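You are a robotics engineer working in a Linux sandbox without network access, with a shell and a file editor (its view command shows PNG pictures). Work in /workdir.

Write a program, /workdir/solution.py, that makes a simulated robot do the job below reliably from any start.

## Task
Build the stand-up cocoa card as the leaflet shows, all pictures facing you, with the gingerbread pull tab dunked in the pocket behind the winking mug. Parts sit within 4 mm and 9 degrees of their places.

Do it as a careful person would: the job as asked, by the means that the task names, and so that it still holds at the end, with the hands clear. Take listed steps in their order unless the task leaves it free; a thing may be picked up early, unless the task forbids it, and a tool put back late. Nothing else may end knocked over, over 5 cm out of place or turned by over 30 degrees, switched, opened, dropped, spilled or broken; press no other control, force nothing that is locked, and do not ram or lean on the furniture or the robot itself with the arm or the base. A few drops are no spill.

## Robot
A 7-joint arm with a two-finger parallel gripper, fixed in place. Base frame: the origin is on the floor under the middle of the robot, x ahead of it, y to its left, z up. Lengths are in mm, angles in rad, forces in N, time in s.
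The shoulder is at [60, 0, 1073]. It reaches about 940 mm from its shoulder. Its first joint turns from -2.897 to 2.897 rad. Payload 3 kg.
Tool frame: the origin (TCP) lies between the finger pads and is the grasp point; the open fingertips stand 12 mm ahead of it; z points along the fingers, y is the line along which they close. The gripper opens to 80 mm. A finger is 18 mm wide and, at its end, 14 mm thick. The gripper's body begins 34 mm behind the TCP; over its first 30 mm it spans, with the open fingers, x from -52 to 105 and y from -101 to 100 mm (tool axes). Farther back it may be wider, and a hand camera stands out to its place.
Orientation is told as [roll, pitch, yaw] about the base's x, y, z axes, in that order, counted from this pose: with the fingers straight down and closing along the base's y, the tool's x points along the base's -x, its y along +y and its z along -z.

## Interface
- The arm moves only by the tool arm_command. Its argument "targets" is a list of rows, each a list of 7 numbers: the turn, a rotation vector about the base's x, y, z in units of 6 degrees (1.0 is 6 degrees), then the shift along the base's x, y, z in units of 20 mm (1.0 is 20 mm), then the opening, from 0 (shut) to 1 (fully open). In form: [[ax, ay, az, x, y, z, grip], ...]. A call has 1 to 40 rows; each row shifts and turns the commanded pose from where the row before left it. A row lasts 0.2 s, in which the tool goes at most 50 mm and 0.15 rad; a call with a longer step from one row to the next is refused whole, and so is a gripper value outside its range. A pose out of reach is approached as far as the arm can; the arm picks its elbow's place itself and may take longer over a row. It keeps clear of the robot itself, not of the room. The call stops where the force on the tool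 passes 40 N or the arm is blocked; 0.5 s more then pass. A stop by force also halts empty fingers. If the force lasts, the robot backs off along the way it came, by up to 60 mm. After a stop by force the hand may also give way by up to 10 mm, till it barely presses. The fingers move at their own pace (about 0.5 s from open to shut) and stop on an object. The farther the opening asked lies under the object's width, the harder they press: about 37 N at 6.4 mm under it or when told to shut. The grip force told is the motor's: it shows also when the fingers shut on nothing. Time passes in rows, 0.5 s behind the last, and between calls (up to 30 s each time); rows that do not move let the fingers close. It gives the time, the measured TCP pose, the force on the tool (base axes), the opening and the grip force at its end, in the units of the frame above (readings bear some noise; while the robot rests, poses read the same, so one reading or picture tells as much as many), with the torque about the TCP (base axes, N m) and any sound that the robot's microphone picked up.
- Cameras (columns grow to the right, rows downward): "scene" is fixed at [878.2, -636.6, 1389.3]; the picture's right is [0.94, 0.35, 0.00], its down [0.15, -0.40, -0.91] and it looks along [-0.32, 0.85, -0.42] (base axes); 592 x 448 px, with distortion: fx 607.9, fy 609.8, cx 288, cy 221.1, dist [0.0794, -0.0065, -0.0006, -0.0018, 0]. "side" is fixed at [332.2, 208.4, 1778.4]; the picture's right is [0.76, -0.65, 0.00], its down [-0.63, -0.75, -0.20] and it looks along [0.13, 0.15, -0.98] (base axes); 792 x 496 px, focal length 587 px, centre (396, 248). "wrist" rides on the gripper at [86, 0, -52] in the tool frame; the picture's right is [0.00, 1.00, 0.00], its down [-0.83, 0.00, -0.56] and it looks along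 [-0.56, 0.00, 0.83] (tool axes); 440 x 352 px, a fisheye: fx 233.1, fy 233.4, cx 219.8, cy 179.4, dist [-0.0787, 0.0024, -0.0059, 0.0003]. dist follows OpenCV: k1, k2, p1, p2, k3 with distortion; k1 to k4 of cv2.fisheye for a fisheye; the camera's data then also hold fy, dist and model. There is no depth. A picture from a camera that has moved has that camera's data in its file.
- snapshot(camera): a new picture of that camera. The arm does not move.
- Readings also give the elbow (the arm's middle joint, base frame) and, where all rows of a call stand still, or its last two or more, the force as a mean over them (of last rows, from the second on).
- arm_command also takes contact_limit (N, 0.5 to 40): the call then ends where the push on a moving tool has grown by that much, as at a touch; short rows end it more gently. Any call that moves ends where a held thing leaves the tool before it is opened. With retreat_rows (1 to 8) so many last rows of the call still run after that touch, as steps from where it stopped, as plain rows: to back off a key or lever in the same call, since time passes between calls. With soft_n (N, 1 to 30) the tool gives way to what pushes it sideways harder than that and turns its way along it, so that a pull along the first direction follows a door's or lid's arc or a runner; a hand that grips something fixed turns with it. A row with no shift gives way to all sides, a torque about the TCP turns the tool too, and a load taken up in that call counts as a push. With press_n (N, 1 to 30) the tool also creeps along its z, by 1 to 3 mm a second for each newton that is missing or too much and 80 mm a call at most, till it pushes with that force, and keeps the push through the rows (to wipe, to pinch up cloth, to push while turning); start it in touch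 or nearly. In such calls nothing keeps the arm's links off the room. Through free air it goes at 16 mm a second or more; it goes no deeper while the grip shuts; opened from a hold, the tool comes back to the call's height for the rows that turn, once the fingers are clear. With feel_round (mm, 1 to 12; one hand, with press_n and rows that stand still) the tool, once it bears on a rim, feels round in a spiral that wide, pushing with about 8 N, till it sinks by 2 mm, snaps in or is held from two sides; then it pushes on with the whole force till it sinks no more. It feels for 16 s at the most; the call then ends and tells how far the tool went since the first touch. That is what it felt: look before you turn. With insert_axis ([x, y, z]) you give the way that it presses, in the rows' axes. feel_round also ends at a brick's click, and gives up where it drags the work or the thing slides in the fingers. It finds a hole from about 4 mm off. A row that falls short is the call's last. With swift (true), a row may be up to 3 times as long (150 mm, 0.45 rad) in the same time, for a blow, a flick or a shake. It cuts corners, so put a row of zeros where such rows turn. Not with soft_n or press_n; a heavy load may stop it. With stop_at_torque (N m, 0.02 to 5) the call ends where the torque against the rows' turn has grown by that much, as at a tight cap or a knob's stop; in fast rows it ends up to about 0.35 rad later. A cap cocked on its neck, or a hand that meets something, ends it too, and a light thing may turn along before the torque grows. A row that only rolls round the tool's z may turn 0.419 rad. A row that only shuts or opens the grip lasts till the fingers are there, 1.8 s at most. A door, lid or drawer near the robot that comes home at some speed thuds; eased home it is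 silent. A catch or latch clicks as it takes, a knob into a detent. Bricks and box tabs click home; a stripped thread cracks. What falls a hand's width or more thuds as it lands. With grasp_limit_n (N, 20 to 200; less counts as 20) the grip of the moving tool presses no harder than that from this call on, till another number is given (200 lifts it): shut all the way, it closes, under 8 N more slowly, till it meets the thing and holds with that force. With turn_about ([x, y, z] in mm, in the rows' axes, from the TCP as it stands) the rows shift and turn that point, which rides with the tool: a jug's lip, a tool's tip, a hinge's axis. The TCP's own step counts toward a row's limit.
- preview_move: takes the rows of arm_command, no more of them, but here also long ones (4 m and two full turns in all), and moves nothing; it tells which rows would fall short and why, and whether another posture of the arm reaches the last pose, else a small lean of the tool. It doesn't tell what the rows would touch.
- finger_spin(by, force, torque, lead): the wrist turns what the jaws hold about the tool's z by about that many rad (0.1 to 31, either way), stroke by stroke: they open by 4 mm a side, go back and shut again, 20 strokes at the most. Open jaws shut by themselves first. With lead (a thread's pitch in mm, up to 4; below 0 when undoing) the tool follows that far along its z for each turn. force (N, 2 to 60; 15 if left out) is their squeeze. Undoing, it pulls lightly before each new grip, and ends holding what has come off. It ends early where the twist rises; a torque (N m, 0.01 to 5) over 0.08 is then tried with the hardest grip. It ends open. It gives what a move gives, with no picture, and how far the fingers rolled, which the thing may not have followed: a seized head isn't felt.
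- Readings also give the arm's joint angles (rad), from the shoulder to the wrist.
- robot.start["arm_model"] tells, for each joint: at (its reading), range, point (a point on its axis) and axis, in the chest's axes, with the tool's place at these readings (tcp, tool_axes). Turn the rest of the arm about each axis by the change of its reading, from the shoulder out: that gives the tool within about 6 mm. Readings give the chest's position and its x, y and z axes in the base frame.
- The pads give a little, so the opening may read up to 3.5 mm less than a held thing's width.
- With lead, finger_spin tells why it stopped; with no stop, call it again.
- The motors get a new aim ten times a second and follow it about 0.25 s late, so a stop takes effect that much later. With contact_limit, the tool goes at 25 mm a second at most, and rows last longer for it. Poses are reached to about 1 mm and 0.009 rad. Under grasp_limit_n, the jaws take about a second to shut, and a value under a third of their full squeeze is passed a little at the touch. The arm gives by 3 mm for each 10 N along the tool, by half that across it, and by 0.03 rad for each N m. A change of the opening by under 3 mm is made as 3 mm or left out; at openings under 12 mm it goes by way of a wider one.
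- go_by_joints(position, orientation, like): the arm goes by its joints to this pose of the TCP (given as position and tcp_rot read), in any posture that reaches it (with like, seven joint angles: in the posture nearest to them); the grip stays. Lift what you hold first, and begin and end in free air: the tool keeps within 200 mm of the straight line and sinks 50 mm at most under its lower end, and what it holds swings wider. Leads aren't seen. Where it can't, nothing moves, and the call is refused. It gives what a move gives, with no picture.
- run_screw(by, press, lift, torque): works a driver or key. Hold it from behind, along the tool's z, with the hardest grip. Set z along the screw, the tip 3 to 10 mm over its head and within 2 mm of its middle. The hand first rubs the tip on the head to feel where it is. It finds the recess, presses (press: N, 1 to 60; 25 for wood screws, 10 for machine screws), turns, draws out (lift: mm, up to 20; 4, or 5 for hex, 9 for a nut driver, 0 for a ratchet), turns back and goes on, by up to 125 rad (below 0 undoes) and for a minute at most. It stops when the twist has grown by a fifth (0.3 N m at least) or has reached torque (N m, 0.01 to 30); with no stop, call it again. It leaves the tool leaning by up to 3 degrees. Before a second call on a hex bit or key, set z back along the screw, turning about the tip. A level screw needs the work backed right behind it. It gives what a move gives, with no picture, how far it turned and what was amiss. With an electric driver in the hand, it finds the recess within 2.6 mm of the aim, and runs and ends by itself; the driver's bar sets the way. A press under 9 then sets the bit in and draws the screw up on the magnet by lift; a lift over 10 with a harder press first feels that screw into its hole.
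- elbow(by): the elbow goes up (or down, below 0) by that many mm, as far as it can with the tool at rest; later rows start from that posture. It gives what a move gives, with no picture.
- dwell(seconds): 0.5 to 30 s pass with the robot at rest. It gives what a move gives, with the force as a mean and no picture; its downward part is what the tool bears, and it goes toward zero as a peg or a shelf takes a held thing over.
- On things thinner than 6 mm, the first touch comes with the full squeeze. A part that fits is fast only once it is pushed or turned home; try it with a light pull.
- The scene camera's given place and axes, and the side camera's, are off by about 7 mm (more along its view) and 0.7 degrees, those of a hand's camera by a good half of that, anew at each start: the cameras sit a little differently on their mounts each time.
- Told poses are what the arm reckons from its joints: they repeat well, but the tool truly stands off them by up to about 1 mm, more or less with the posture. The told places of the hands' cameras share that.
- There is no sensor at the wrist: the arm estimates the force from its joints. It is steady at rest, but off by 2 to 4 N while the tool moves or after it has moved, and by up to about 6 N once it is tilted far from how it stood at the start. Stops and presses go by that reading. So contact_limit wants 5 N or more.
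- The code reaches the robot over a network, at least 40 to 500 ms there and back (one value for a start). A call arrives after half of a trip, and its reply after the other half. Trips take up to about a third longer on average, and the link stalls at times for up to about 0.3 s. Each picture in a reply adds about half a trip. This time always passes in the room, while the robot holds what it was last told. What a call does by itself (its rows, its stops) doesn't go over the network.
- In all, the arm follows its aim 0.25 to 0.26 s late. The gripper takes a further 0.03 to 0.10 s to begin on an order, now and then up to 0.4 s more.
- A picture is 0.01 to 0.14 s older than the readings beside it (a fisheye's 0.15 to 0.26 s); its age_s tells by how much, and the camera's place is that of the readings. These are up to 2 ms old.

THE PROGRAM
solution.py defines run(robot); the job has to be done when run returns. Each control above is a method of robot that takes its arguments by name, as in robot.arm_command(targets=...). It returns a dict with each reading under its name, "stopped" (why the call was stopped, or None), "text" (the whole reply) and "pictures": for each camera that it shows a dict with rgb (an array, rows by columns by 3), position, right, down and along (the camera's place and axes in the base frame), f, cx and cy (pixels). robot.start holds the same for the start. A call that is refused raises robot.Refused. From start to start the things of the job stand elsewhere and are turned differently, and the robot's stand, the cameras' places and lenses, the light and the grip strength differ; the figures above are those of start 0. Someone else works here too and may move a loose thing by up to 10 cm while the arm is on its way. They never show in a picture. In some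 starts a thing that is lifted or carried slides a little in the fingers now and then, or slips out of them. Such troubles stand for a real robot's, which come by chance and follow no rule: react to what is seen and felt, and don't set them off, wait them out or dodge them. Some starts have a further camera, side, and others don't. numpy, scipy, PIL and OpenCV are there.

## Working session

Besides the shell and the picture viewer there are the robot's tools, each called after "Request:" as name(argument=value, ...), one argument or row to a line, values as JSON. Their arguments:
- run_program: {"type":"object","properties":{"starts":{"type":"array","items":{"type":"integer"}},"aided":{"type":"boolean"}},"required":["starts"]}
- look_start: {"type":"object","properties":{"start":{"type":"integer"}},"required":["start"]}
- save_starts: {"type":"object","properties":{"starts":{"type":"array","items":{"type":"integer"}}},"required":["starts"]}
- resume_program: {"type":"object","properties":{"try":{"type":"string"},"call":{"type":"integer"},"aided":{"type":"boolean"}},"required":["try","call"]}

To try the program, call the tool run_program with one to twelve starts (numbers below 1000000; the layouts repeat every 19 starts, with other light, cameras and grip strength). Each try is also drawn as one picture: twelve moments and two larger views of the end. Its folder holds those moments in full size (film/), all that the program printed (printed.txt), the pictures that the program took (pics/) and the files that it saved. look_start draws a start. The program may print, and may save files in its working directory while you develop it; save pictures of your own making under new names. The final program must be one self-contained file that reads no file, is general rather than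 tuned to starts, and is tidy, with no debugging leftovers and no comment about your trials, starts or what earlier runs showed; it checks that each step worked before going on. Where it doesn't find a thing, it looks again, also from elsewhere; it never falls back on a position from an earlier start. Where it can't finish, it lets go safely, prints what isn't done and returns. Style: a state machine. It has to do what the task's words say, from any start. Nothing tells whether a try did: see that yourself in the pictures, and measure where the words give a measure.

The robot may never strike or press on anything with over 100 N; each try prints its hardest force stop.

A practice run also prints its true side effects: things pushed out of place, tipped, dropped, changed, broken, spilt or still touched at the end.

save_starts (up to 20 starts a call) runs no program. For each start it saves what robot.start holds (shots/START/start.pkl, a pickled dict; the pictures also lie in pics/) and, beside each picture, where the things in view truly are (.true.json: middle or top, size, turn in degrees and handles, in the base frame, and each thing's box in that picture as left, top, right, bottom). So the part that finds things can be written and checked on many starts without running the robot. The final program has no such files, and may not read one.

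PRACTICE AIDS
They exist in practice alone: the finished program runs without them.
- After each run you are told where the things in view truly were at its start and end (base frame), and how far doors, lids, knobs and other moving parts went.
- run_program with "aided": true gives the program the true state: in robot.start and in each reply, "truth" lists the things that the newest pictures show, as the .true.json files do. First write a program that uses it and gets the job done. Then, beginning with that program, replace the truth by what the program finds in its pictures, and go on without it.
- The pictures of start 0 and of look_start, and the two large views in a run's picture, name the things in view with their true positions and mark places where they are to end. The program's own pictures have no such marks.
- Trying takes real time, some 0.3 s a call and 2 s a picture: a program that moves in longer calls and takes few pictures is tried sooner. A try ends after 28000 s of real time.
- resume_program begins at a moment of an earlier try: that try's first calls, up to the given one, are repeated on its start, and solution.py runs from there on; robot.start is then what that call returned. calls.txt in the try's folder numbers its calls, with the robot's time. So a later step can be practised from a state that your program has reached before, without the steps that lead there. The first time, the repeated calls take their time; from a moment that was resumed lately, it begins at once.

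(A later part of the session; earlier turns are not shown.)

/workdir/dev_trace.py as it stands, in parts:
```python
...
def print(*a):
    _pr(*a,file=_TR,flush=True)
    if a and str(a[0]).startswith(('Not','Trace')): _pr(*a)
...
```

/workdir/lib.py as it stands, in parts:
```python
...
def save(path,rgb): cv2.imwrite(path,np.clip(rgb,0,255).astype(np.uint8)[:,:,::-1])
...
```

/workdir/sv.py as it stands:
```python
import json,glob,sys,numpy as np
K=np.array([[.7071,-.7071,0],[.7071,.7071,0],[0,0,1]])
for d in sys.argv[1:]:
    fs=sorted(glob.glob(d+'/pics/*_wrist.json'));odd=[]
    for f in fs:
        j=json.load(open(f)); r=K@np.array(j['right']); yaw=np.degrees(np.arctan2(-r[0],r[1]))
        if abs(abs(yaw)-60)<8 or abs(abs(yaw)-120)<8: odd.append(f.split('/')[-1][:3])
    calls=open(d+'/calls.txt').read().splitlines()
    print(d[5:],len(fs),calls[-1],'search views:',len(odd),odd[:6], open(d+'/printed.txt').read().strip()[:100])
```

Request:
run_program(
  starts=[130,131,132,133,134,135,136,137,138,139],
)

```text
start 130: the program ran to its end; ended at 954 s after 521 calls; force stops 0; side effects: none; picture: runs/061_start130/film.png
truly, at the start (base frame, mm): gingerbread man cutout middle [693.0, 170.0, 764.0], turned -45.0 degrees; tree biscuit cutout middle [666.0, 289.0, 767.0], turned -45.0 degrees; gingerbread girl cutout middle [619.0, 244.0, 766.0], turned -45.0 degrees; candy cane cutout middle [772.0, 182.0, 773.0], turned -45.0 degrees; snowflake cup cutout middle [346.0, 517.0, 770.0], turned -45.0 degrees; marshmallow cup cutout middle [254.0, 609.0, 770.0], turned -45.0 degrees; candy cane cutout middle [654.0, 209.0, 773.0], turned -45.0 degrees; cream topped mug cutout middle [411.0, 565.0, 777.0], turned -45.0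 degrees; dotted mug cutout middle [305.0, 671.0, 773.0], turned -45.0 degrees; winking mug cutout middle [362.0, 619.0, 773.0], turned -45.0 degrees; speech bubble cutout middle [739.0, 216.0, 784.0], turned -45.0 degrees; gingerbread pull tab middle [700.0, 252.0, 784.0], turned -45.0 degrees; snowflake backdrop middle [433.0, 687.0, 795.0], turned -45.0 degrees; folded greeting banner middle [774.0, 308.0, 773.0], turned -45.0 degrees
truly, at the end (base frame, mm): gingerbread man cutout middle [514.0, 504.0, 765.0], turned -45.0 degrees; tree biscuit cutout middle [563.0, 456.0, 768.0], turned -45.0 degrees; gingerbread girl cutout middle [613.0, 405.0, 767.0], turned -45.0 degrees; candy cane cutout middle [513.0, 543.0, 788.0], turned -45.0 degrees; snowflake cup cutout middle [550.0, 506.0, 785.0], turned -45.0 degrees; marshmallow cup cutout middle [598.0, 459.0, 785.0], turned -45.0 degrees; candy cane cutout middle [653.0, 404.0, 788.0], turned -45.0 degrees; cream topped mug cutout middle [544.0, 550.0, 806.0], turned -45.0 degrees; dotted mug cutout middle [592.0, 502.0, 802.0], turned -45.0 degrees; winking mug cutout middle [643.0, 458.0, 802.0], turned -45.0 degrees; speech bubble cutout middle [671.0, 422.0, 813.0], turned -45.0 degrees; gingerbread pull tab middle [648.0, 457.0, 829.0], turned -45.0 degrees; snowflake backdrop middle [622.0, 511.0, 824.0], turned -45.0 degrees; folded greeting banner middle [586.0, 546.0, 867.0], turned -45.0 degrees; green project board middle [565.0, 452.0, 755.0], turned -45.0 degrees; stepped card base middle [592.0, 480.0, 762.0], turned -45.0 degrees

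start 131: the program ran to its end; ended at 863 s after 569 calls; force stops 0; side effects: none; picture: runs/061_start131/film.png
truly, at the start (base frame, mm): gingerbread man cutout middle [764.0, 99.0, 764.0], turned -45.0 degrees; tree biscuit cutout middle [736.0, 218.0, 767.0], turned -45.0 degrees; gingerbread girl cutout middle [689.0, 173.0, 766.0], turned -45.0 degrees; candy cane cutout middle [843.0, 111.0, 773.0], turned -45.0 degrees; snowflake cup cutout middle [417.0, 446.0, 770.0], turned -45.0 degrees; marshmallow cup cutout middle [325.0, 538.0, 770.0], turned -45.0 degrees; candy cane cutout middle [724.0, 138.0, 773.0], turned -45.0 degrees; cream topped mug cutout middle [482.0, 494.0, 777.0], turned -45.0 degrees; dotted mug cutout middle [376.0, 600.0, 773.0], turned -45.0 degrees; winking mug cutout middle [433.0, 549.0, 773.0], turned -45.0 degrees; speech bubble cutout middle [810.0, 145.0, 784.0], turned -45.0 degrees; gingerbread pull tab middle [771.0, 181.0, 784.0], turned -45.0 degrees; snowflake backdrop middle [503.0, 617.0, 795.0], turned -45.0 degrees; folded greeting banner middle [845.0, 237.0, 773.0], turned -45.0 degrees
truly, at the end (base frame, mm): gingerbread man cutout middle [587.0, 432.0, 765.0], turned -45.0 degrees; tree biscuit cutout middle [635.0, 383.0, 768.0], turned -45.0 degrees; gingerbread girl cutout middle [686.0, 333.0, 767.0], turned -45.0 degrees; candy cane cutout middle [586.0, 471.0, 788.0], turned -45.0 degrees; snowflake cup cutout middle [622.0, 434.0, 785.0], turned -45.0 degrees; marshmallow cup cutout middle [670.0, 386.0, 785.0], turned -45.0 degrees; candy cane cutout middle [725.0, 332.0, 788.0], turned -46.0 degrees; cream topped mug cutout middle [616.0, 479.0, 806.0], turned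 -45.0 degrees; dotted mug cutout middle [664.0, 431.0, 802.0], turned -45.0 degrees; winking mug cutout middle [716.0, 386.0, 802.0], turned -45.0 degrees; speech bubble cutout middle [746.0, 354.0, 813.0], turned -45.0 degrees; gingerbread pull tab middle [720.0, 385.0, 829.0], turned -45.0 degrees; snowflake backdrop middle [694.0, 438.0, 824.0], turned -45.0 degrees; folded greeting banner middle [658.0, 475.0, 867.0], turned -45.0 degrees; green project board middle [636.0, 381.0, 755.0], turned -45.0 degrees; stepped card base middle [664.0, 408.0, 762.0], turned -45.0 degrees

start 132: the program ran to its end; ended at 814 s after 499 calls; force stops 0; side effects: none; picture: runs/061_start132/film.png
truly, at the start (base frame, mm): gingerbread man cutout middle [622.0, 99.0, 764.0], turned -45.0 degrees; tree biscuit cutout middle [595.0, 218.0, 767.0], turned -45.0 degrees; gingerbread girl cutout middle [548.0, 173.0, 766.0], turned -45.0 degrees; candy cane cutout middle [702.0, 111.0, 773.0], turned -45.0 degrees; snowflake cup cutout middle [275.0, 446.0, 770.0], turned -45.0 degrees; marshmallow cup cutout middle [183.0, 538.0, 770.0], turned -45.0 degrees; candy cane cutout middle [583.0, 138.0, 773.0], turned -45.0 degrees; cream topped mug cutout middle [340.0, 494.0, 777.0], turned -45.0 degrees; dotted mug cutout middle [234.0, 600.0, 773.0], turned -45.0 degrees; winking mug cutout middle [292.0, 549.0, 773.0], turned -45.0 degrees; speech bubble cutout middle [668.0, 145.0, 784.0], turned -45.0 degrees; gingerbread pull tab middle [629.0, 181.0, 784.0], turned -45.0 degrees; snowflake backdrop middle [362.0, 617.0, 795.0], turned -45.0 degrees; folded greeting banner middle [704.0, 237.0, 773.0], turned -45.0 degrees; green project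 board middle [495.0, 382.0, 755.0], turned -45.0 degrees; stepped card base middle [523.0, 410.0, 762.0], turned -45.0 degrees
truly, at the end (base frame, mm): gingerbread man cutout middle [446.0, 434.0, 765.0], turned -45.0 degrees; tree biscuit cutout middle [495.0, 385.0, 768.0], turned -45.0 degrees; gingerbread girl cutout middle [544.0, 335.0, 767.0], turned -45.0 degrees; candy cane cutout middle [445.0, 473.0, 788.0], turned -45.0 degrees; snowflake cup cutout middle [482.0, 436.0, 785.0], turned -45.0 degrees; marshmallow cup cutout middle [529.0, 389.0, 785.0], turned -45.0 degrees; candy cane cutout middle [585.0, 333.0, 788.0], turned -45.0 degrees; cream topped mug cutout middle [476.0, 480.0, 806.0], turned -45.0 degrees; dotted mug cutout middle [524.0, 432.0, 802.0], turned -45.0 degrees; winking mug cutout middle [575.0, 387.0, 802.0], turned -45.0 degrees; speech bubble cutout middle [603.0, 353.0, 813.0], turned -45.0 degrees; gingerbread pull tab middle [580.0, 386.0, 829.0], turned -45.0 degrees; snowflake backdrop middle [554.0, 440.0, 824.0], turned -45.0 degrees; folded greeting banner middle [517.0, 477.0, 867.0], turned -46.0 degrees; green project board middle [495.0, 382.0, 755.0], turned -45.0 degrees; stepped card base middle [524.0, 410.0, 762.0], turned -45.0 degrees

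start 133: the program ran to its end; ended at 805 s after 506 calls; force stops 0; side effects: none; picture: runs/061_start133/film.png
truly, at the start (base frame, mm): gingerbread man cutout middle [622.0, 170.0, 764.0], turned -45.0 degrees; tree biscuit cutout middle [595.0, 289.0, 767.0], turned -45.0 degrees; gingerbread girl cutout middle [548.0, 244.0, 766.0], turned -45.0 degrees; candy cane cutout middle [702.0, 182.0, 773.0], turned -45.0 degrees; snowflake cup cutout middle [275.0, 517.0, 770.0], turned -45.0 degrees; marshmallow cup cutout middle [183.0, 609.0, 770.0], turned -45.0 degrees; candy cane cutout middle [583.0, 209.0, 773.0], turned -45.0 degrees; cream topped mug cutout middle [340.0, 565.0, 777.0], turned -45.0 degrees; dotted mug cutout middle [234.0, 671.0, 773.0], turned -45.0 degrees; winking mug cutout middle [292.0, 619.0, 773.0], turned -45.0 degrees; speech bubble cutout middle [668.0, 216.0, 784.0], turned -45.0 degrees; gingerbread pull tab middle [629.0, 252.0, 784.0], turned -45.0 degrees; snowflake backdrop middle [362.0, 687.0, 795.0], turned -45.0 degrees; folded greeting banner middle [704.0, 308.0, 773.0], turned -45.0 degrees
truly, at the end (base frame, mm): gingerbread man cutout middle [444.0, 504.0, 765.0], turned -45.0 degrees; tree biscuit cutout middle [493.0, 455.0, 768.0], turned -45.0 degrees; gingerbread girl cutout middle [543.0, 405.0, 767.0], turned -45.0 degrees; candy cane cutout middle [582.0, 404.0, 788.0], turned -45.0 degrees; snowflake cup cutout middle [479.0, 507.0, 785.0], turned -45.0 degrees; marshmallow cup cutout middle [527.0, 459.0, 785.0], turned -45.0 degrees; candy cane cutout middle [443.0, 543.0, 788.0], turned -45.0 degrees; cream topped mug cutout middle [474.0, 550.0, 806.0], turned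 -45.0 degrees; dotted mug cutout middle [521.0, 503.0, 802.0], turned -45.0 degrees; winking mug cutout middle [573.0, 457.0, 802.0], turned -45.0 degrees; speech bubble cutout middle [602.0, 422.0, 813.0], turned -45.0 degrees; gingerbread pull tab middle [578.0, 457.0, 829.0], turned -45.0 degrees; snowflake backdrop middle [552.0, 510.0, 824.0], turned -45.0 degrees; folded greeting banner middle [515.0, 546.0, 867.0], turned -45.0 degrees; green project board middle [494.0, 452.0, 755.0], turned -45.0 degrees; stepped card base middle [522.0, 480.0, 762.0], turned -45.0 degrees

start 134: the program ran to its end; ended at 788 s after 515 calls; force stops 0; side effects: none; picture: runs/061_start134/film.png
truly, at the start (base frame, mm): gingerbread man cutout middle [764.0, 99.0, 764.0], turned -45.0 degrees; tree biscuit cutout middle [736.0, 218.0, 767.0], turned -45.0 degrees; gingerbread girl cutout middle [689.0, 173.0, 766.0], turned -45.0 degrees; candy cane cutout middle [843.0, 111.0, 773.0], turned -45.0 degrees; snowflake cup cutout middle [417.0, 446.0, 770.0], turned -45.0 degrees; marshmallow cup cutout middle [325.0, 538.0, 770.0], turned -45.0 degrees; candy cane cutout middle [724.0, 138.0, 773.0], turned -45.0 degrees; cream topped mug cutout middle [482.0, 494.0, 777.0], turned -45.0 degrees; dotted mug cutout middle [376.0, 600.0, 773.0], turned -45.0 degrees; winking mug cutout middle [433.0, 549.0, 773.0], turned -45.0 degrees; speech bubble cutout middle [810.0, 145.0, 784.0], turned -45.0 degrees; gingerbread pull tab middle [771.0, 181.0, 784.0], turned -45.0 degrees; snowflake backdrop middle [503.0, 617.0, 795.0], turned -45.0 degrees; folded greeting banner middle [845.0, 237.0, 773.0], turned -45.0 degrees
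truly, at the end (base frame, mm): gingerbread man cutout middle [586.0, 434.0, 765.0], turned -45.0 degrees; tree biscuit cutout middle [635.0, 385.0, 768.0], turned -45.0 degrees; gingerbread girl cutout middle [685.0, 335.0, 767.0], turned -45.0 degrees; candy cane cutout middle [585.0, 473.0, 788.0], turned -45.0 degrees; snowflake cup cutout middle [621.0, 436.0, 785.0], turned -45.0 degrees; marshmallow cup cutout middle [670.0, 388.0, 785.0], turned -45.0 degrees; candy cane cutout middle [725.0, 333.0, 788.0], turned -45.0 degrees; cream topped mug cutout middle [616.0, 480.0, 806.0], turned -45.0 degrees; dotted mug cutout middle [663.0, 432.0, 802.0], turned -45.0 degrees; winking mug cutout middle [715.0, 387.0, 802.0], turned -45.0 degrees; speech bubble cutout middle [744.0, 352.0, 813.0], turned -45.0 degrees; gingerbread pull tab middle [719.0, 387.0, 829.0], turned -45.0 degrees; snowflake backdrop middle [694.0, 440.0, 824.0], turned -45.0 degrees; folded greeting banner middle [658.0, 477.0, 867.0], turned -45.0 degrees; green project board middle [636.0, 382.0, 755.0], turned -45.0 degrees; stepped card base middle [664.0, 410.0, 762.0], turned -45.0 degrees

start 135: the program ran to its end; ended at 1001 s after 504 calls; force stops 0; side effects: none; picture: runs/061_start135/film.png
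truly, at the start (base frame, mm): gingerbread man cutout middle [728.0, 134.0, 764.0], turned -45.0 degrees; tree biscuit cutout middle [701.0, 254.0, 767.0], turned -45.0 degrees; gingerbread girl cutout middle [654.0, 209.0, 766.0], turned -45.0 degrees; candy cane cutout middle [808.0, 147.0, 773.0], turned -45.0 degrees; snowflake cup cutout middle [382.0, 481.0, 770.0], turned -45.0 degrees; marshmallow cup cutout middle [289.0, 573.0, 770.0], turned -45.0 degrees; candy cane cutout middle [689.0, 174.0, 773.0], turned -45.0 degrees; cream topped mug cutout middle [447.0, 529.0, 777.0], turned -45.0 degrees; dotted mug cutout middle [340.0, 636.0, 773.0], turned -45.0 degrees; winking mug cutout middle [398.0, 584.0, 773.0], turned -45.0 degrees; speech bubble cutout middle [774.0, 180.0, 784.0], turned -45.0 degrees; gingerbread pull tab middle [735.0, 216.0, 784.0], turned -45.0 degrees; snowflake backdrop middle [468.0, 652.0, 795.0], turned -45.0 degrees; folded greeting banner middle [810.0, 272.0, 773.0], turned -45.0 degrees; green project board middle [601.0, 417.0, 755.0], turned -45.0 degrees; stepped card base middle [629.0, 445.0, 762.0], turned -45.0 degrees
truly, at the end (base frame, mm): gingerbread man cutout middle [551.0, 468.0, 765.0], turned -45.0 degrees; tree biscuit cutout middle [600.0, 419.0, 768.0], turned -45.0 degrees; gingerbread girl cutout middle [650.0, 369.0, 767.0], turned -45.0 degrees; candy cane cutout middle [549.0, 505.0, 788.0], turned -45.0 degrees; snowflake cup cutout middle [587.0, 471.0, 785.0], turned -45.0 degrees; marshmallow cup cutout middle [635.0, 422.0, 785.0], turned -45.0 degrees; candy cane cutout middle [690.0, 367.0, 788.0], turned -45.0 degrees; cream topped mug cutout middle [582.0, 514.0, 806.0], turned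 -45.0 degrees; dotted mug cutout middle [629.0, 466.0, 802.0], turned -45.0 degrees; winking mug cutout middle [680.0, 421.0, 802.0], turned -45.0 degrees; speech bubble cutout middle [709.0, 386.0, 813.0], turned -45.0 degrees; gingerbread pull tab middle [685.0, 421.0, 829.0], turned -45.0 degrees; snowflake backdrop middle [659.0, 474.0, 824.0], turned -45.0 degrees; folded greeting banner middle [623.0, 511.0, 867.0], turned -45.0 degrees; green project board middle [601.0, 417.0, 755.0], turned -45.0 degrees; stepped card base middle [629.0, 444.0, 762.0], turned -45.0 degrees

start 136: the program ran to its end; ended at 865 s after 547 calls; force stops 0; side effects: none; picture: runs/061_start136/film.png
truly, at the start (base frame, mm): gingerbread man cutout middle [834.0, 99.0, 764.0], turned -45.0 degrees; tree biscuit cutout middle [807.0, 218.0, 767.0], turned -45.0 degrees; gingerbread girl cutout middle [760.0, 173.0, 766.0], turned -45.0 degrees; candy cane cutout middle [914.0, 111.0, 773.0], turned -45.0 degrees; snowflake cup cutout middle [488.0, 446.0, 770.0], turned -45.0 degrees; marshmallow cup cutout middle [395.0, 538.0, 770.0], turned -45.0 degrees; candy cane cutout middle [795.0, 138.0, 773.0], turned -45.0 degrees; cream topped mug cutout middle [553.0, 494.0, 777.0], turned -45.0 degrees; dotted mug cutout middle [446.0, 600.0, 773.0], turned -45.0 degrees; winking mug cutout middle [504.0, 549.0, 773.0], turned -45.0 degrees; speech bubble cutout middle [880.0, 145.0, 784.0], turned -45.0 degrees; gingerbread pull tab middle [841.0, 181.0, 784.0], turned -45.0 degrees; snowflake backdrop middle [574.0, 617.0, 795.0], turned -45.0 degrees; folded greeting banner middle [916.0, 237.0, 773.0], turned -45.0 degrees; green project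 board middle [707.0, 382.0, 755.0], turned -45.0 degrees; stepped card base middle [735.0, 410.0, 762.0], turned -45.0 degrees
truly, at the end (base frame, mm): gingerbread man cutout middle [640.0, 416.0, 765.0], turned -50.0 degrees; tree biscuit cutout middle [685.0, 364.0, 768.0], turned -50.0 degrees; gingerbread girl cutout middle [730.0, 310.0, 767.0], turned -49.0 degrees; candy cane cutout middle [643.0, 454.0, 788.0], turned -50.0 degrees; snowflake cup cutout middle [676.0, 415.0, 785.0], turned -49.0 degrees; marshmallow cup cutout middle [719.0, 365.0, 785.0], turned -49.0 degrees; candy cane cutout middle [771.0, 304.0, 788.0], turned -49.0 degrees; cream topped mug cutout middle [673.0, 460.0, 806.0], turned -50.0 degrees; dotted mug cutout middle [717.0, 408.0, 802.0], turned -49.0 degrees; winking mug cutout middle [765.0, 360.0, 802.0], turned -49.0 degrees; speech bubble cutout middle [791.0, 322.0, 813.0], turned -49.0 degrees; gingerbread pull tab middle [769.0, 359.0, 829.0], turned -49.0 degrees; snowflake backdrop middle [749.0, 413.0, 824.0], turned -50.0 degrees; folded greeting banner middle [715.0, 453.0, 867.0], turned -49.0 degrees; green project board middle [685.0, 359.0, 755.0], turned -50.0 degrees; stepped card base middle [716.0, 386.0, 762.0], turned -49.0 degrees

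start 137: the program ran to its end; ended at 886 s after 478 calls; force stops 0; side effects: none; picture: runs/061_start137/film.png
truly, at the start (base frame, mm): gingerbread man cutout middle [764.0, 28.0, 764.0], turned -45.0 degrees; tree biscuit cutout middle [736.0, 148.0, 767.0], turned -45.0 degrees; gingerbread girl cutout middle [689.0, 103.0, 766.0], turned -45.0 degrees; candy cane cutout middle [843.0, 41.0, 773.0], turned -45.0 degrees; snowflake cup cutout middle [417.0, 375.0, 770.0], turned -45.0 degrees; marshmallow cup cutout middle [325.0, 467.0, 770.0], turned -45.0 degrees; candy cane cutout middle [724.0, 68.0, 773.0], turned -45.0 degrees; cream topped mug cutout middle [482.0, 423.0, 777.0], turned -45.0 degrees; dotted mug cutout middle [376.0, 530.0, 773.0], turned -45.0 degrees; winking mug cutout middle [433.0, 478.0, 773.0], turned -45.0 degrees; speech bubble cutout middle [810.0, 74.0, 784.0], turned -45.0 degrees; gingerbread pull tab middle [771.0, 110.0, 784.0], turned -45.0 degrees; snowflake backdrop middle [503.0, 546.0, 795.0], turned -45.0 degrees; folded greeting banner middle [845.0, 166.0, 773.0], turned -45.0 degrees
truly, at the end (base frame, mm): gingerbread man cutout middle [586.0, 363.0, 765.0], turned -45.0 degrees; tree biscuit cutout middle [635.0, 314.0, 768.0], turned -45.0 degrees; gingerbread girl cutout middle [685.0, 264.0, 767.0], turned -45.0 degrees; candy cane cutout middle [585.0, 402.0, 788.0], turned -45.0 degrees; snowflake cup cutout middle [621.0, 366.0, 785.0], turned -45.0 degrees; marshmallow cup cutout middle [669.0, 318.0, 785.0], turned -45.0 degrees; candy cane cutout middle [724.0, 263.0, 788.0], turned -45.0 degrees; cream topped mug cutout middle [615.0, 410.0, 806.0], turned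 -45.0 degrees; dotted mug cutout middle [663.0, 362.0, 802.0], turned -45.0 degrees; winking mug cutout middle [715.0, 317.0, 802.0], turned -45.0 degrees; speech bubble cutout middle [743.0, 282.0, 813.0], turned -45.0 degrees; gingerbread pull tab middle [719.0, 316.0, 829.0], turned -45.0 degrees; snowflake backdrop middle [693.0, 370.0, 824.0], turned -45.0 degrees; folded greeting banner middle [657.0, 405.0, 867.0], turned -45.0 degrees; green project board middle [636.0, 311.0, 755.0], turned -45.0 degrees; stepped card base middle [663.0, 339.0, 762.0], turned -45.0 degrees

start 138: the program ran to its end; ended at 1315 s after 699 calls; force stops 0; side effects: none; picture: runs/061_start138/film.png
truly, at the start (base frame, mm): gingerbread man cutout middle [622.0, 170.0, 764.0], turned -45.0 degrees; tree biscuit cutout middle [595.0, 289.0, 767.0], turned -45.0 degrees; gingerbread girl cutout middle [548.0, 244.0, 766.0], turned -45.0 degrees; candy cane cutout middle [702.0, 182.0, 773.0], turned -45.0 degrees; snowflake cup cutout middle [275.0, 517.0, 770.0], turned -45.0 degrees; marshmallow cup cutout middle [183.0, 609.0, 770.0], turned -45.0 degrees; candy cane cutout middle [583.0, 209.0, 773.0], turned -45.0 degrees; cream topped mug cutout middle [340.0, 565.0, 777.0], turned -45.0 degrees; dotted mug cutout middle [234.0, 671.0, 773.0], turned -45.0 degrees; winking mug cutout middle [292.0, 619.0, 773.0], turned -45.0 degrees; speech bubble cutout middle [668.0, 216.0, 784.0], turned -45.0 degrees; gingerbread pull tab middle [629.0, 252.0, 784.0], turned -45.0 degrees; snowflake backdrop middle [362.0, 687.0, 795.0], turned -45.0 degrees; folded greeting banner middle [704.0, 308.0, 773.0], turned -45.0 degrees
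truly, at the end (base frame, mm): gingerbread man cutout middle [445.0, 504.0, 765.0], turned -45.0 degrees; tree biscuit cutout middle [494.0, 455.0, 768.0], turned -45.0 degrees; gingerbread girl cutout middle [544.0, 404.0, 767.0], turned -45.0 degrees; candy cane cutout middle [444.0, 543.0, 788.0], turned -45.0 degrees; snowflake cup cutout middle [481.0, 506.0, 785.0], turned -45.0 degrees; marshmallow cup cutout middle [529.0, 458.0, 785.0], turned -45.0 degrees; candy cane cutout middle [584.0, 403.0, 788.0], turned -45.0 degrees; cream topped mug cutout middle [475.0, 550.0, 806.0], turned -44.0 degrees; dotted mug cutout middle [522.0, 502.0, 802.0], turned -45.0 degrees; winking mug cutout middle [574.0, 457.0, 802.0], turned -45.0 degrees; speech bubble cutout middle [603.0, 422.0, 813.0], turned -45.0 degrees; gingerbread pull tab middle [578.0, 456.0, 829.0], turned -45.0 degrees; snowflake backdrop middle [553.0, 510.0, 824.0], turned -45.0 degrees; folded greeting banner middle [517.0, 547.0, 867.0], turned -45.0 degrees; green project board middle [495.0, 452.0, 755.0], turned -45.0 degrees; stepped card base middle [523.0, 480.0, 762.0], turned -45.0 degrees

start 139: the program ran to its end; ended at 747 s after 517 calls; force stops 0; side effects: none; picture: runs/061_start139/film.png
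truly, at the start (base frame, mm): gingerbread man cutout middle [658.0, 134.0, 764.0], turned -45.0 degrees; tree biscuit cutout middle [630.0, 254.0, 767.0], turned -45.0 degrees; gingerbread girl cutout middle [583.0, 209.0, 766.0], turned -45.0 degrees; candy cane cutout middle [737.0, 147.0, 773.0], turned -45.0 degrees; snowflake cup cutout middle [311.0, 481.0, 770.0], turned -45.0 degrees; marshmallow cup cutout middle [219.0, 573.0, 770.0], turned -45.0 degrees; candy cane cutout middle [618.0, 174.0, 773.0], turned -45.0 degrees; cream topped mug cutout middle [376.0, 529.0, 777.0], turned -45.0 degrees; dotted mug cutout middle [270.0, 636.0, 773.0], turned -45.0 degrees; winking mug cutout middle [327.0, 584.0, 773.0], turned -45.0 degrees; speech bubble cutout middle [704.0, 180.0, 784.0], turned -45.0 degrees; gingerbread pull tab middle [665.0, 216.0, 784.0], turned -45.0 degrees; snowflake backdrop middle [397.0, 652.0, 795.0], turned -45.0 degrees; folded greeting banner middle [739.0, 272.0, 773.0], turned -45.0 degrees
truly, at the end (base frame, mm): gingerbread man cutout middle [481.0, 471.0, 765.0], turned -45.0 degrees; tree biscuit cutout middle [530.0, 422.0, 768.0], turned -45.0 degrees; gingerbread girl cutout middle [580.0, 372.0, 767.0], turned -45.0 degrees; candy cane cutout middle [620.0, 371.0, 788.0], turned -45.0 degrees; snowflake cup cutout middle [517.0, 473.0, 785.0], turned -45.0 degrees; marshmallow cup cutout middle [565.0, 425.0, 785.0], turned -45.0 degrees; candy cane cutout middle [480.0, 510.0, 788.0], turned -45.0 degrees; cream topped mug cutout middle [511.0, 518.0, 806.0], turned -45.0 degrees; dotted mug cutout middle [559.0, 469.0, 802.0], turned -45.0 degrees; winking mug cutout middle [610.0, 424.0, 802.0], turned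 -45.0 degrees; speech bubble cutout middle [638.0, 390.0, 813.0], turned -45.0 degrees; gingerbread pull tab middle [615.0, 423.0, 829.0], turned -45.0 degrees; snowflake backdrop middle [589.0, 477.0, 824.0], turned -45.0 degrees; folded greeting banner middle [554.0, 512.0, 867.0], turned -45.0 degrees; green project board middle [530.0, 417.0, 755.0], turned -45.0 degrees; stepped card base middle [559.0, 447.0, 762.0], turned -45.0 degrees
```

```bash
cd /workdir && ls runs/061_start131 && cat runs/061_*/printed.txt | head; cmp solution.py runs/061_start131/solution.py && echo same; python3 sv.py runs/061_* 2>&1 | tail -15; cat ends.py | head -30
```

```text
calls.txt
film
film.png
pics
printed.txt
solution.py
same
061_start130 99 521 953.9 s arm_command search views: 0 [] 
061_start131 107 569 862.6 s arm_command search views: 2 ['472', '474'] 
061_start132 94 499 813.8 s arm_command search views: 0 [] 
061_start133 94 506 804.6 s arm_command search views: 0 [] 
061_start134 98 515 788.0 s arm_command search views: 0 [] 
061_start135 96 504 1000.7 s arm_command search views: 0 [] 
061_start136 104 547 865.4 s arm_command search views: 0 [] 
061_start137 92 478 886.1 s arm_command search views: 0 [] 
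061_start138 140 699 1315.0 s arm_command search views: 17 ['250', '252', '270', '272', '291', '293'] 
061_start139 97 517 746.5 s arm_command search views: 0 [] 
import sys,re,glob,numpy as np
np.set_printoptions(precision=1,suppress=True,linewidth=200)
D={}
for f in sys.argv[1:]:
    for l in open(f+'/trace.txt'):
        m=re.match(r'END (.{16}) \[(.*?)\] (\S+) (\S+)',l)
        if m:
            p=np.array(m[2].split(),float);n=m[1]
            if abs(p[0])<110 and abs(p[1])<60 and int(m[4])<10:
                if 'cane' in n: n+='L' if p[0]<0 else 'R'
                D.setdefault(n,[]).append([*p,int(m[4])])
for n,v in D.items():
    v=np.array(v);print('%-18s'%n,len(v),'u %.1f'%v[:,0].mean(),v[:,0],'v',v[:,1],'tilt',v[:,3].astype(int))
```

View /workdir/runs/061_start138/film.png

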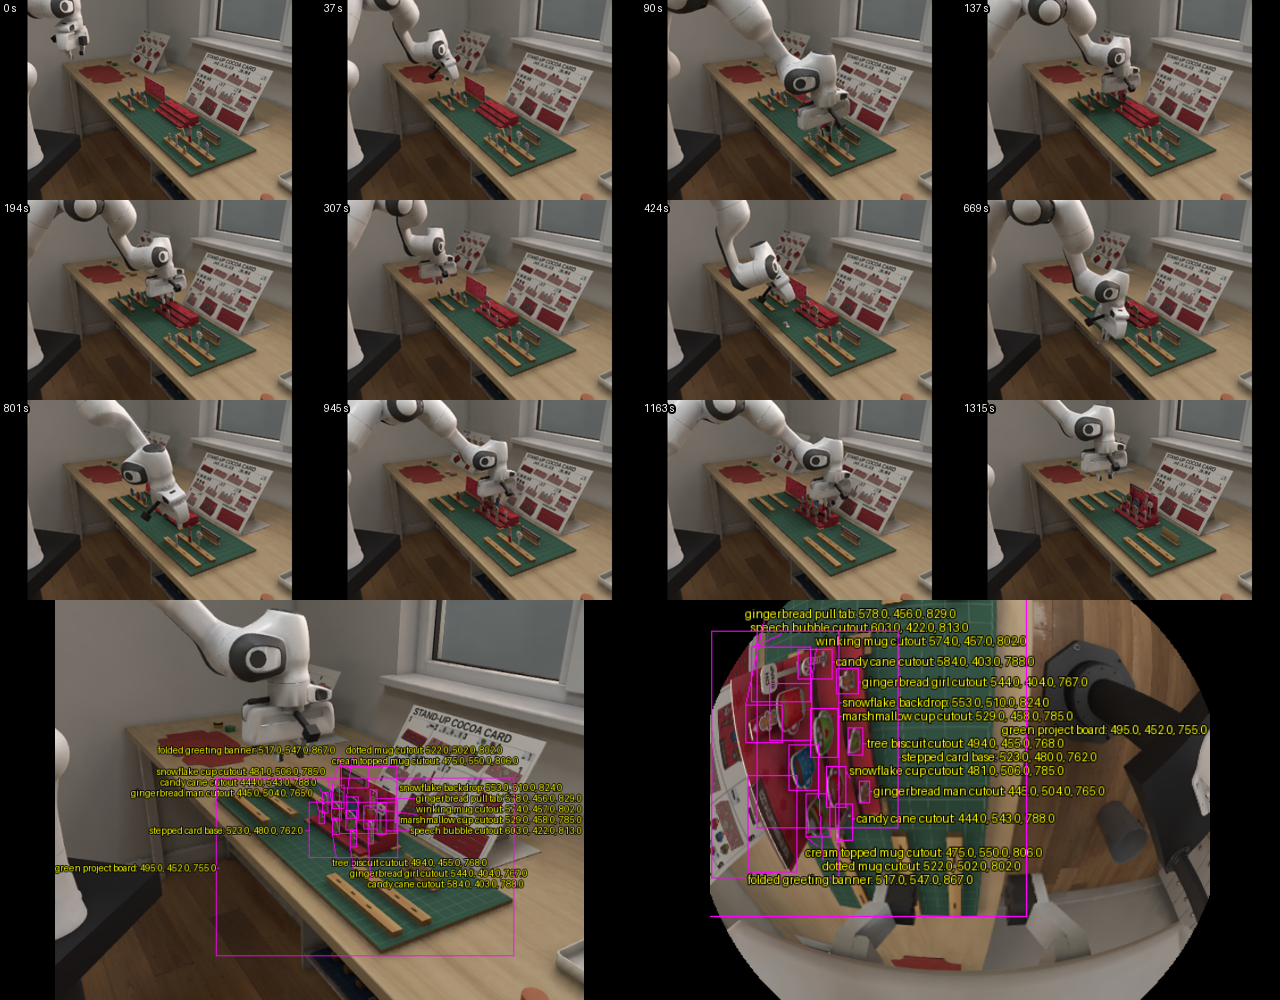

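```bash
cd /workdir && cat > m61.py <<'E'
import numpy as np
N='man tree girl caneL snow marsh caneR cream dotted wink bubble tab backdrop banner'.split()
nom=np.array([(-78,24),(-29,-25),(21,-75),(-78,63),(-42,26),(6,-21),(61,-76),(-48,70),(0,22),(51,-23),(80,-57),(56,-23),(30,30),(-7,67)],float)
D={130:(-45,"514 504 563 456 613 405 513 543 550 506 598 459 653 404 544 550 592 502 643 458 671 422 648 457 622 511 586 546 592 480"),
131:(-45,"587 432 635 383 686 333 586 471 622 434 670 386 725 332 616 479 664 431 716 386 746 354 720 385 694 438 658 475 664 408"),
132:(-45,"446 434 495 385 544 335 445 473 482 436 529 389 585 333 476 480 524 432 575 387 603 353 580 386 554 440 517 477 524 410"),
133:(-45,"444 504 493 455 543 405 443 543 479 507 527 459 582 404 474 550 521 503 573 457 602 422 578 457 552 510 515 546 522 480"),
134:(-45,"586 434 635 385 685 335 585 473 621 436 670 388 725 333 616 480 663 432 715 387 744 352 719 387 694 440 658 477 664 410"),
135:(-45,"551 468 600 419 650 369 549 505 587 471 635 422 690 367 582 514 629 466 680 421 709 386 685 421 659 474 623 511 629 444"),
136:(-49.4,"640 416 685 364 730 310 643 454 676 415 719 365 771 304 673 460 717 408 765 360 791 322 769 359 749 413 715 453 716 386"),
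137:(-45,"586 363 635 314 685 264 585 402 621 366 669 318 724 263 615 410 663 362 715 317 743 282 719 316 693 370 657 405 663 339"),
138:(-45,"445 504 494 455 544 404 444 543 481 506 529 458 584 403 475 550 522 502 574 457 603 422 578 456 553 510 517 547 523 480"),
139:(-45,"481 471 530 422 580 372 480 510 517 473 565 425 620 371 511 518 559 469 610 424 638 390 615 423 589 477 554 512 559 447")}
R=lambda a:np.array([[np.cos(a),-np.sin(a)],[np.sin(a),np.cos(a)]])
for s,(yaw,t) in D.items():
    P=np.array(t.split(),float).reshape(-1,2);rel=(P[:-1]-P[-1])@R(np.radians(yaw));d=rel-nom@R(np.radians(-45));e=np.linalg.norm(d,axis=1)
    k=np.argsort(-e)[:2];print(s,[(N[i],np.round(d[i],1).tolist()) for i in k],'bubble uv',np.round(rel[10],1))
E
python3 m61.py; python3 - <<'E'
import glob,re
from PIL import Image
ims=[]
for s in range(130,140):
    f=sorted(glob.glob(f'/workdir/runs/061_start{s}/pics/*wrist.png'),key=lambda p:int(re.findall(r'(\d+)_wrist',p)[0]))
    im=Image.open(f[-2]).convert('RGB');ims.append(im.crop((40,0,400,230)))
W=Image.new('RGB',(360*4,230*3))
for k,im in enumerate(ims): W.paste(im,(360*(k%4),230*(k//4)))
W.save('/workdir/v/end61.png')
E
```

```text
130 [('bubble', [0.0, -1.4]), ('banner', [1.4, 0.0])] bubble uv [96.9 14.8]
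131 [('bubble', [-0.7, 3.5]), ('wink', [0.0, 1.4])] bubble uv [96.2 19.8]
132 [('tab', [0.7, -0.7]), ('caneL', [-0.7, -0.7])] bubble uv [96.2 15.6]
133 [('snow', [-1.4, 0.0]), ('dotted', [-1.4, 0.0])] bubble uv [97.6 15.6]
134 [('caneL', [-0.7, -0.7]), ('dotted', [-0.7, -0.7])] bubble uv [97.6 15.6]
135 [('caneL', [0.0, -2.8]), ('snow', [-0.7, 0.7])] bubble uv [97.6 15.6]
136 [('caneR', [1.2, -1.0]), ('marsh', [-1.2, -0.8])] bubble uv [97.4 15.3]
137 [('banner', [1.4, 0.0]), ('wink', [0.0, 1.4])] bubble uv [96.9 16.3]
138 [('tab', [0.0, -1.4]), ('caneL', [-0.7, -0.7])] bubble uv [97.6 15.6]
139 [('banner', [2.8, 0.0]), ('tab', [0.7, -0.7])] bubble uv [96.2 15.6]
```

View /workdir/v/end61.png

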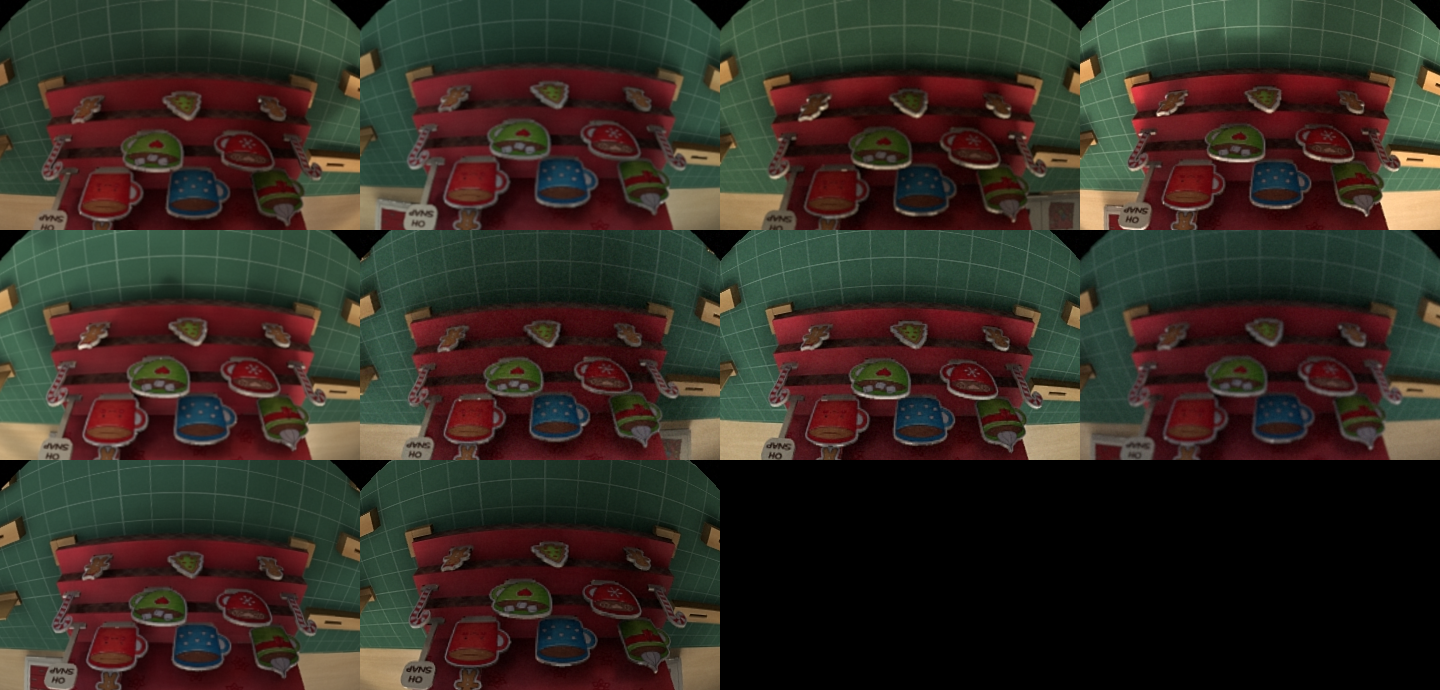

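```bash
cd /workdir && python3 - <<'E'
import glob,re
from PIL import Image,ImageDraw
def pics(s): return {int(re.findall(r'(\d+)_wrist',p)[0]):p for p in glob.glob(f'runs/061_start{s}/pics/*wrist.png')}
a,b=pics(131),pics(138)
A=[k for k in sorted(a) if 445<=k<=500];B=[k for k in sorted(b) if 232<=k<=256]
print(A,B)
sel=[(131,k,a[k]) for k in A[-12:]]+[(138,k,b[k]) for k in B[:6]]
W=Image.new('RGB',(264*6,211*3))
for i,(s,k,p) in enumerate(sel):
    im=Image.open(p).convert('RGB').resize((264,211));ImageDraw.Draw(im).text((3,3),f'{s} #{k}',fill=(255,255,0));W.paste(im,(264*(i%6),211*(i//6)))
W.save('v/s61.png')
E
```

```text
[456, 461, 464, 467, 470, 472, 474, 476, 481, 492] [248, 250, 252, 254]
```

View /workdir/v/s61.png

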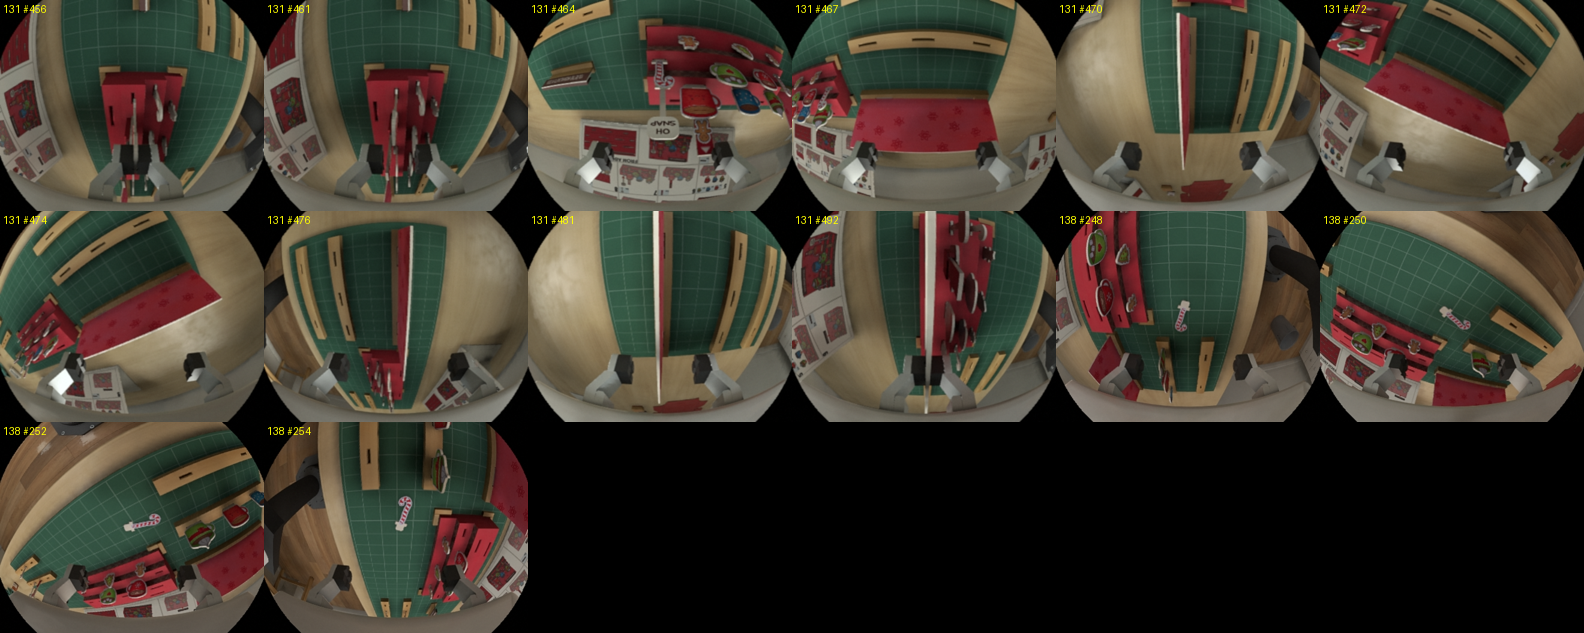

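```bash
cd /workdir && python3 - <<'E'
import glob,re
from PIL import Image,ImageDraw
b={int(re.findall(r'(\d+)_wrist',p)[0]):p for p in glob.glob('runs/061_start138/pics/*wrist.png')}
K=sorted(b);first=[k for i,k in enumerate(K[:-3]) if K[i+3]-k<=8 and 240<k<600 and (k-K[i-1]>2)]
print(first)
sel=first[:12]+[k for k in K if k>first[-1]+8][:3]
W=Image.new('RGB',(264*5,211*3))
for i,k in enumerate(sel[:15]):
    im=Image.open(b[k]).convert('RGB').resize((264,211));ImageDraw.Draw(im).text((3,3),f'#{k}',fill=(255,255,0));W.paste(im,(264*(i%5),211*(i//5)))
W.save('v/s61b.png')
E
sed -i 's/\[:6\]//' sv.py; python3 sv.py runs/061_start138; cmp solution.py bak/solution_061.py && echo "solution.py is the clean build that was run"
```

```text
[248, 268, 289, 309, 336, 355, 376, 394]
061_start138 140 699 1315.0 s arm_command search views: 17 ['250', '252', '270', '272', '291', '293', '298', '311', '313', '338', '340', '357', '359', '378', '380', '396', '398'] 
solution.py is the clean build that was run
```

View /workdir/v/s61b.png

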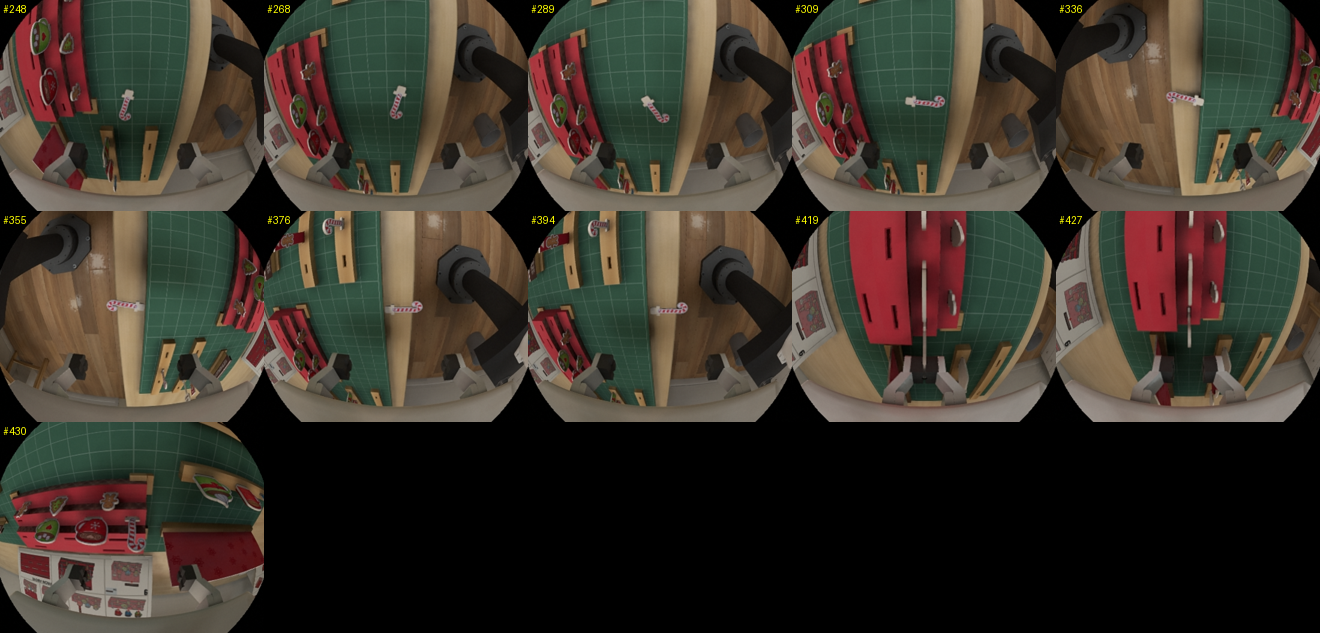

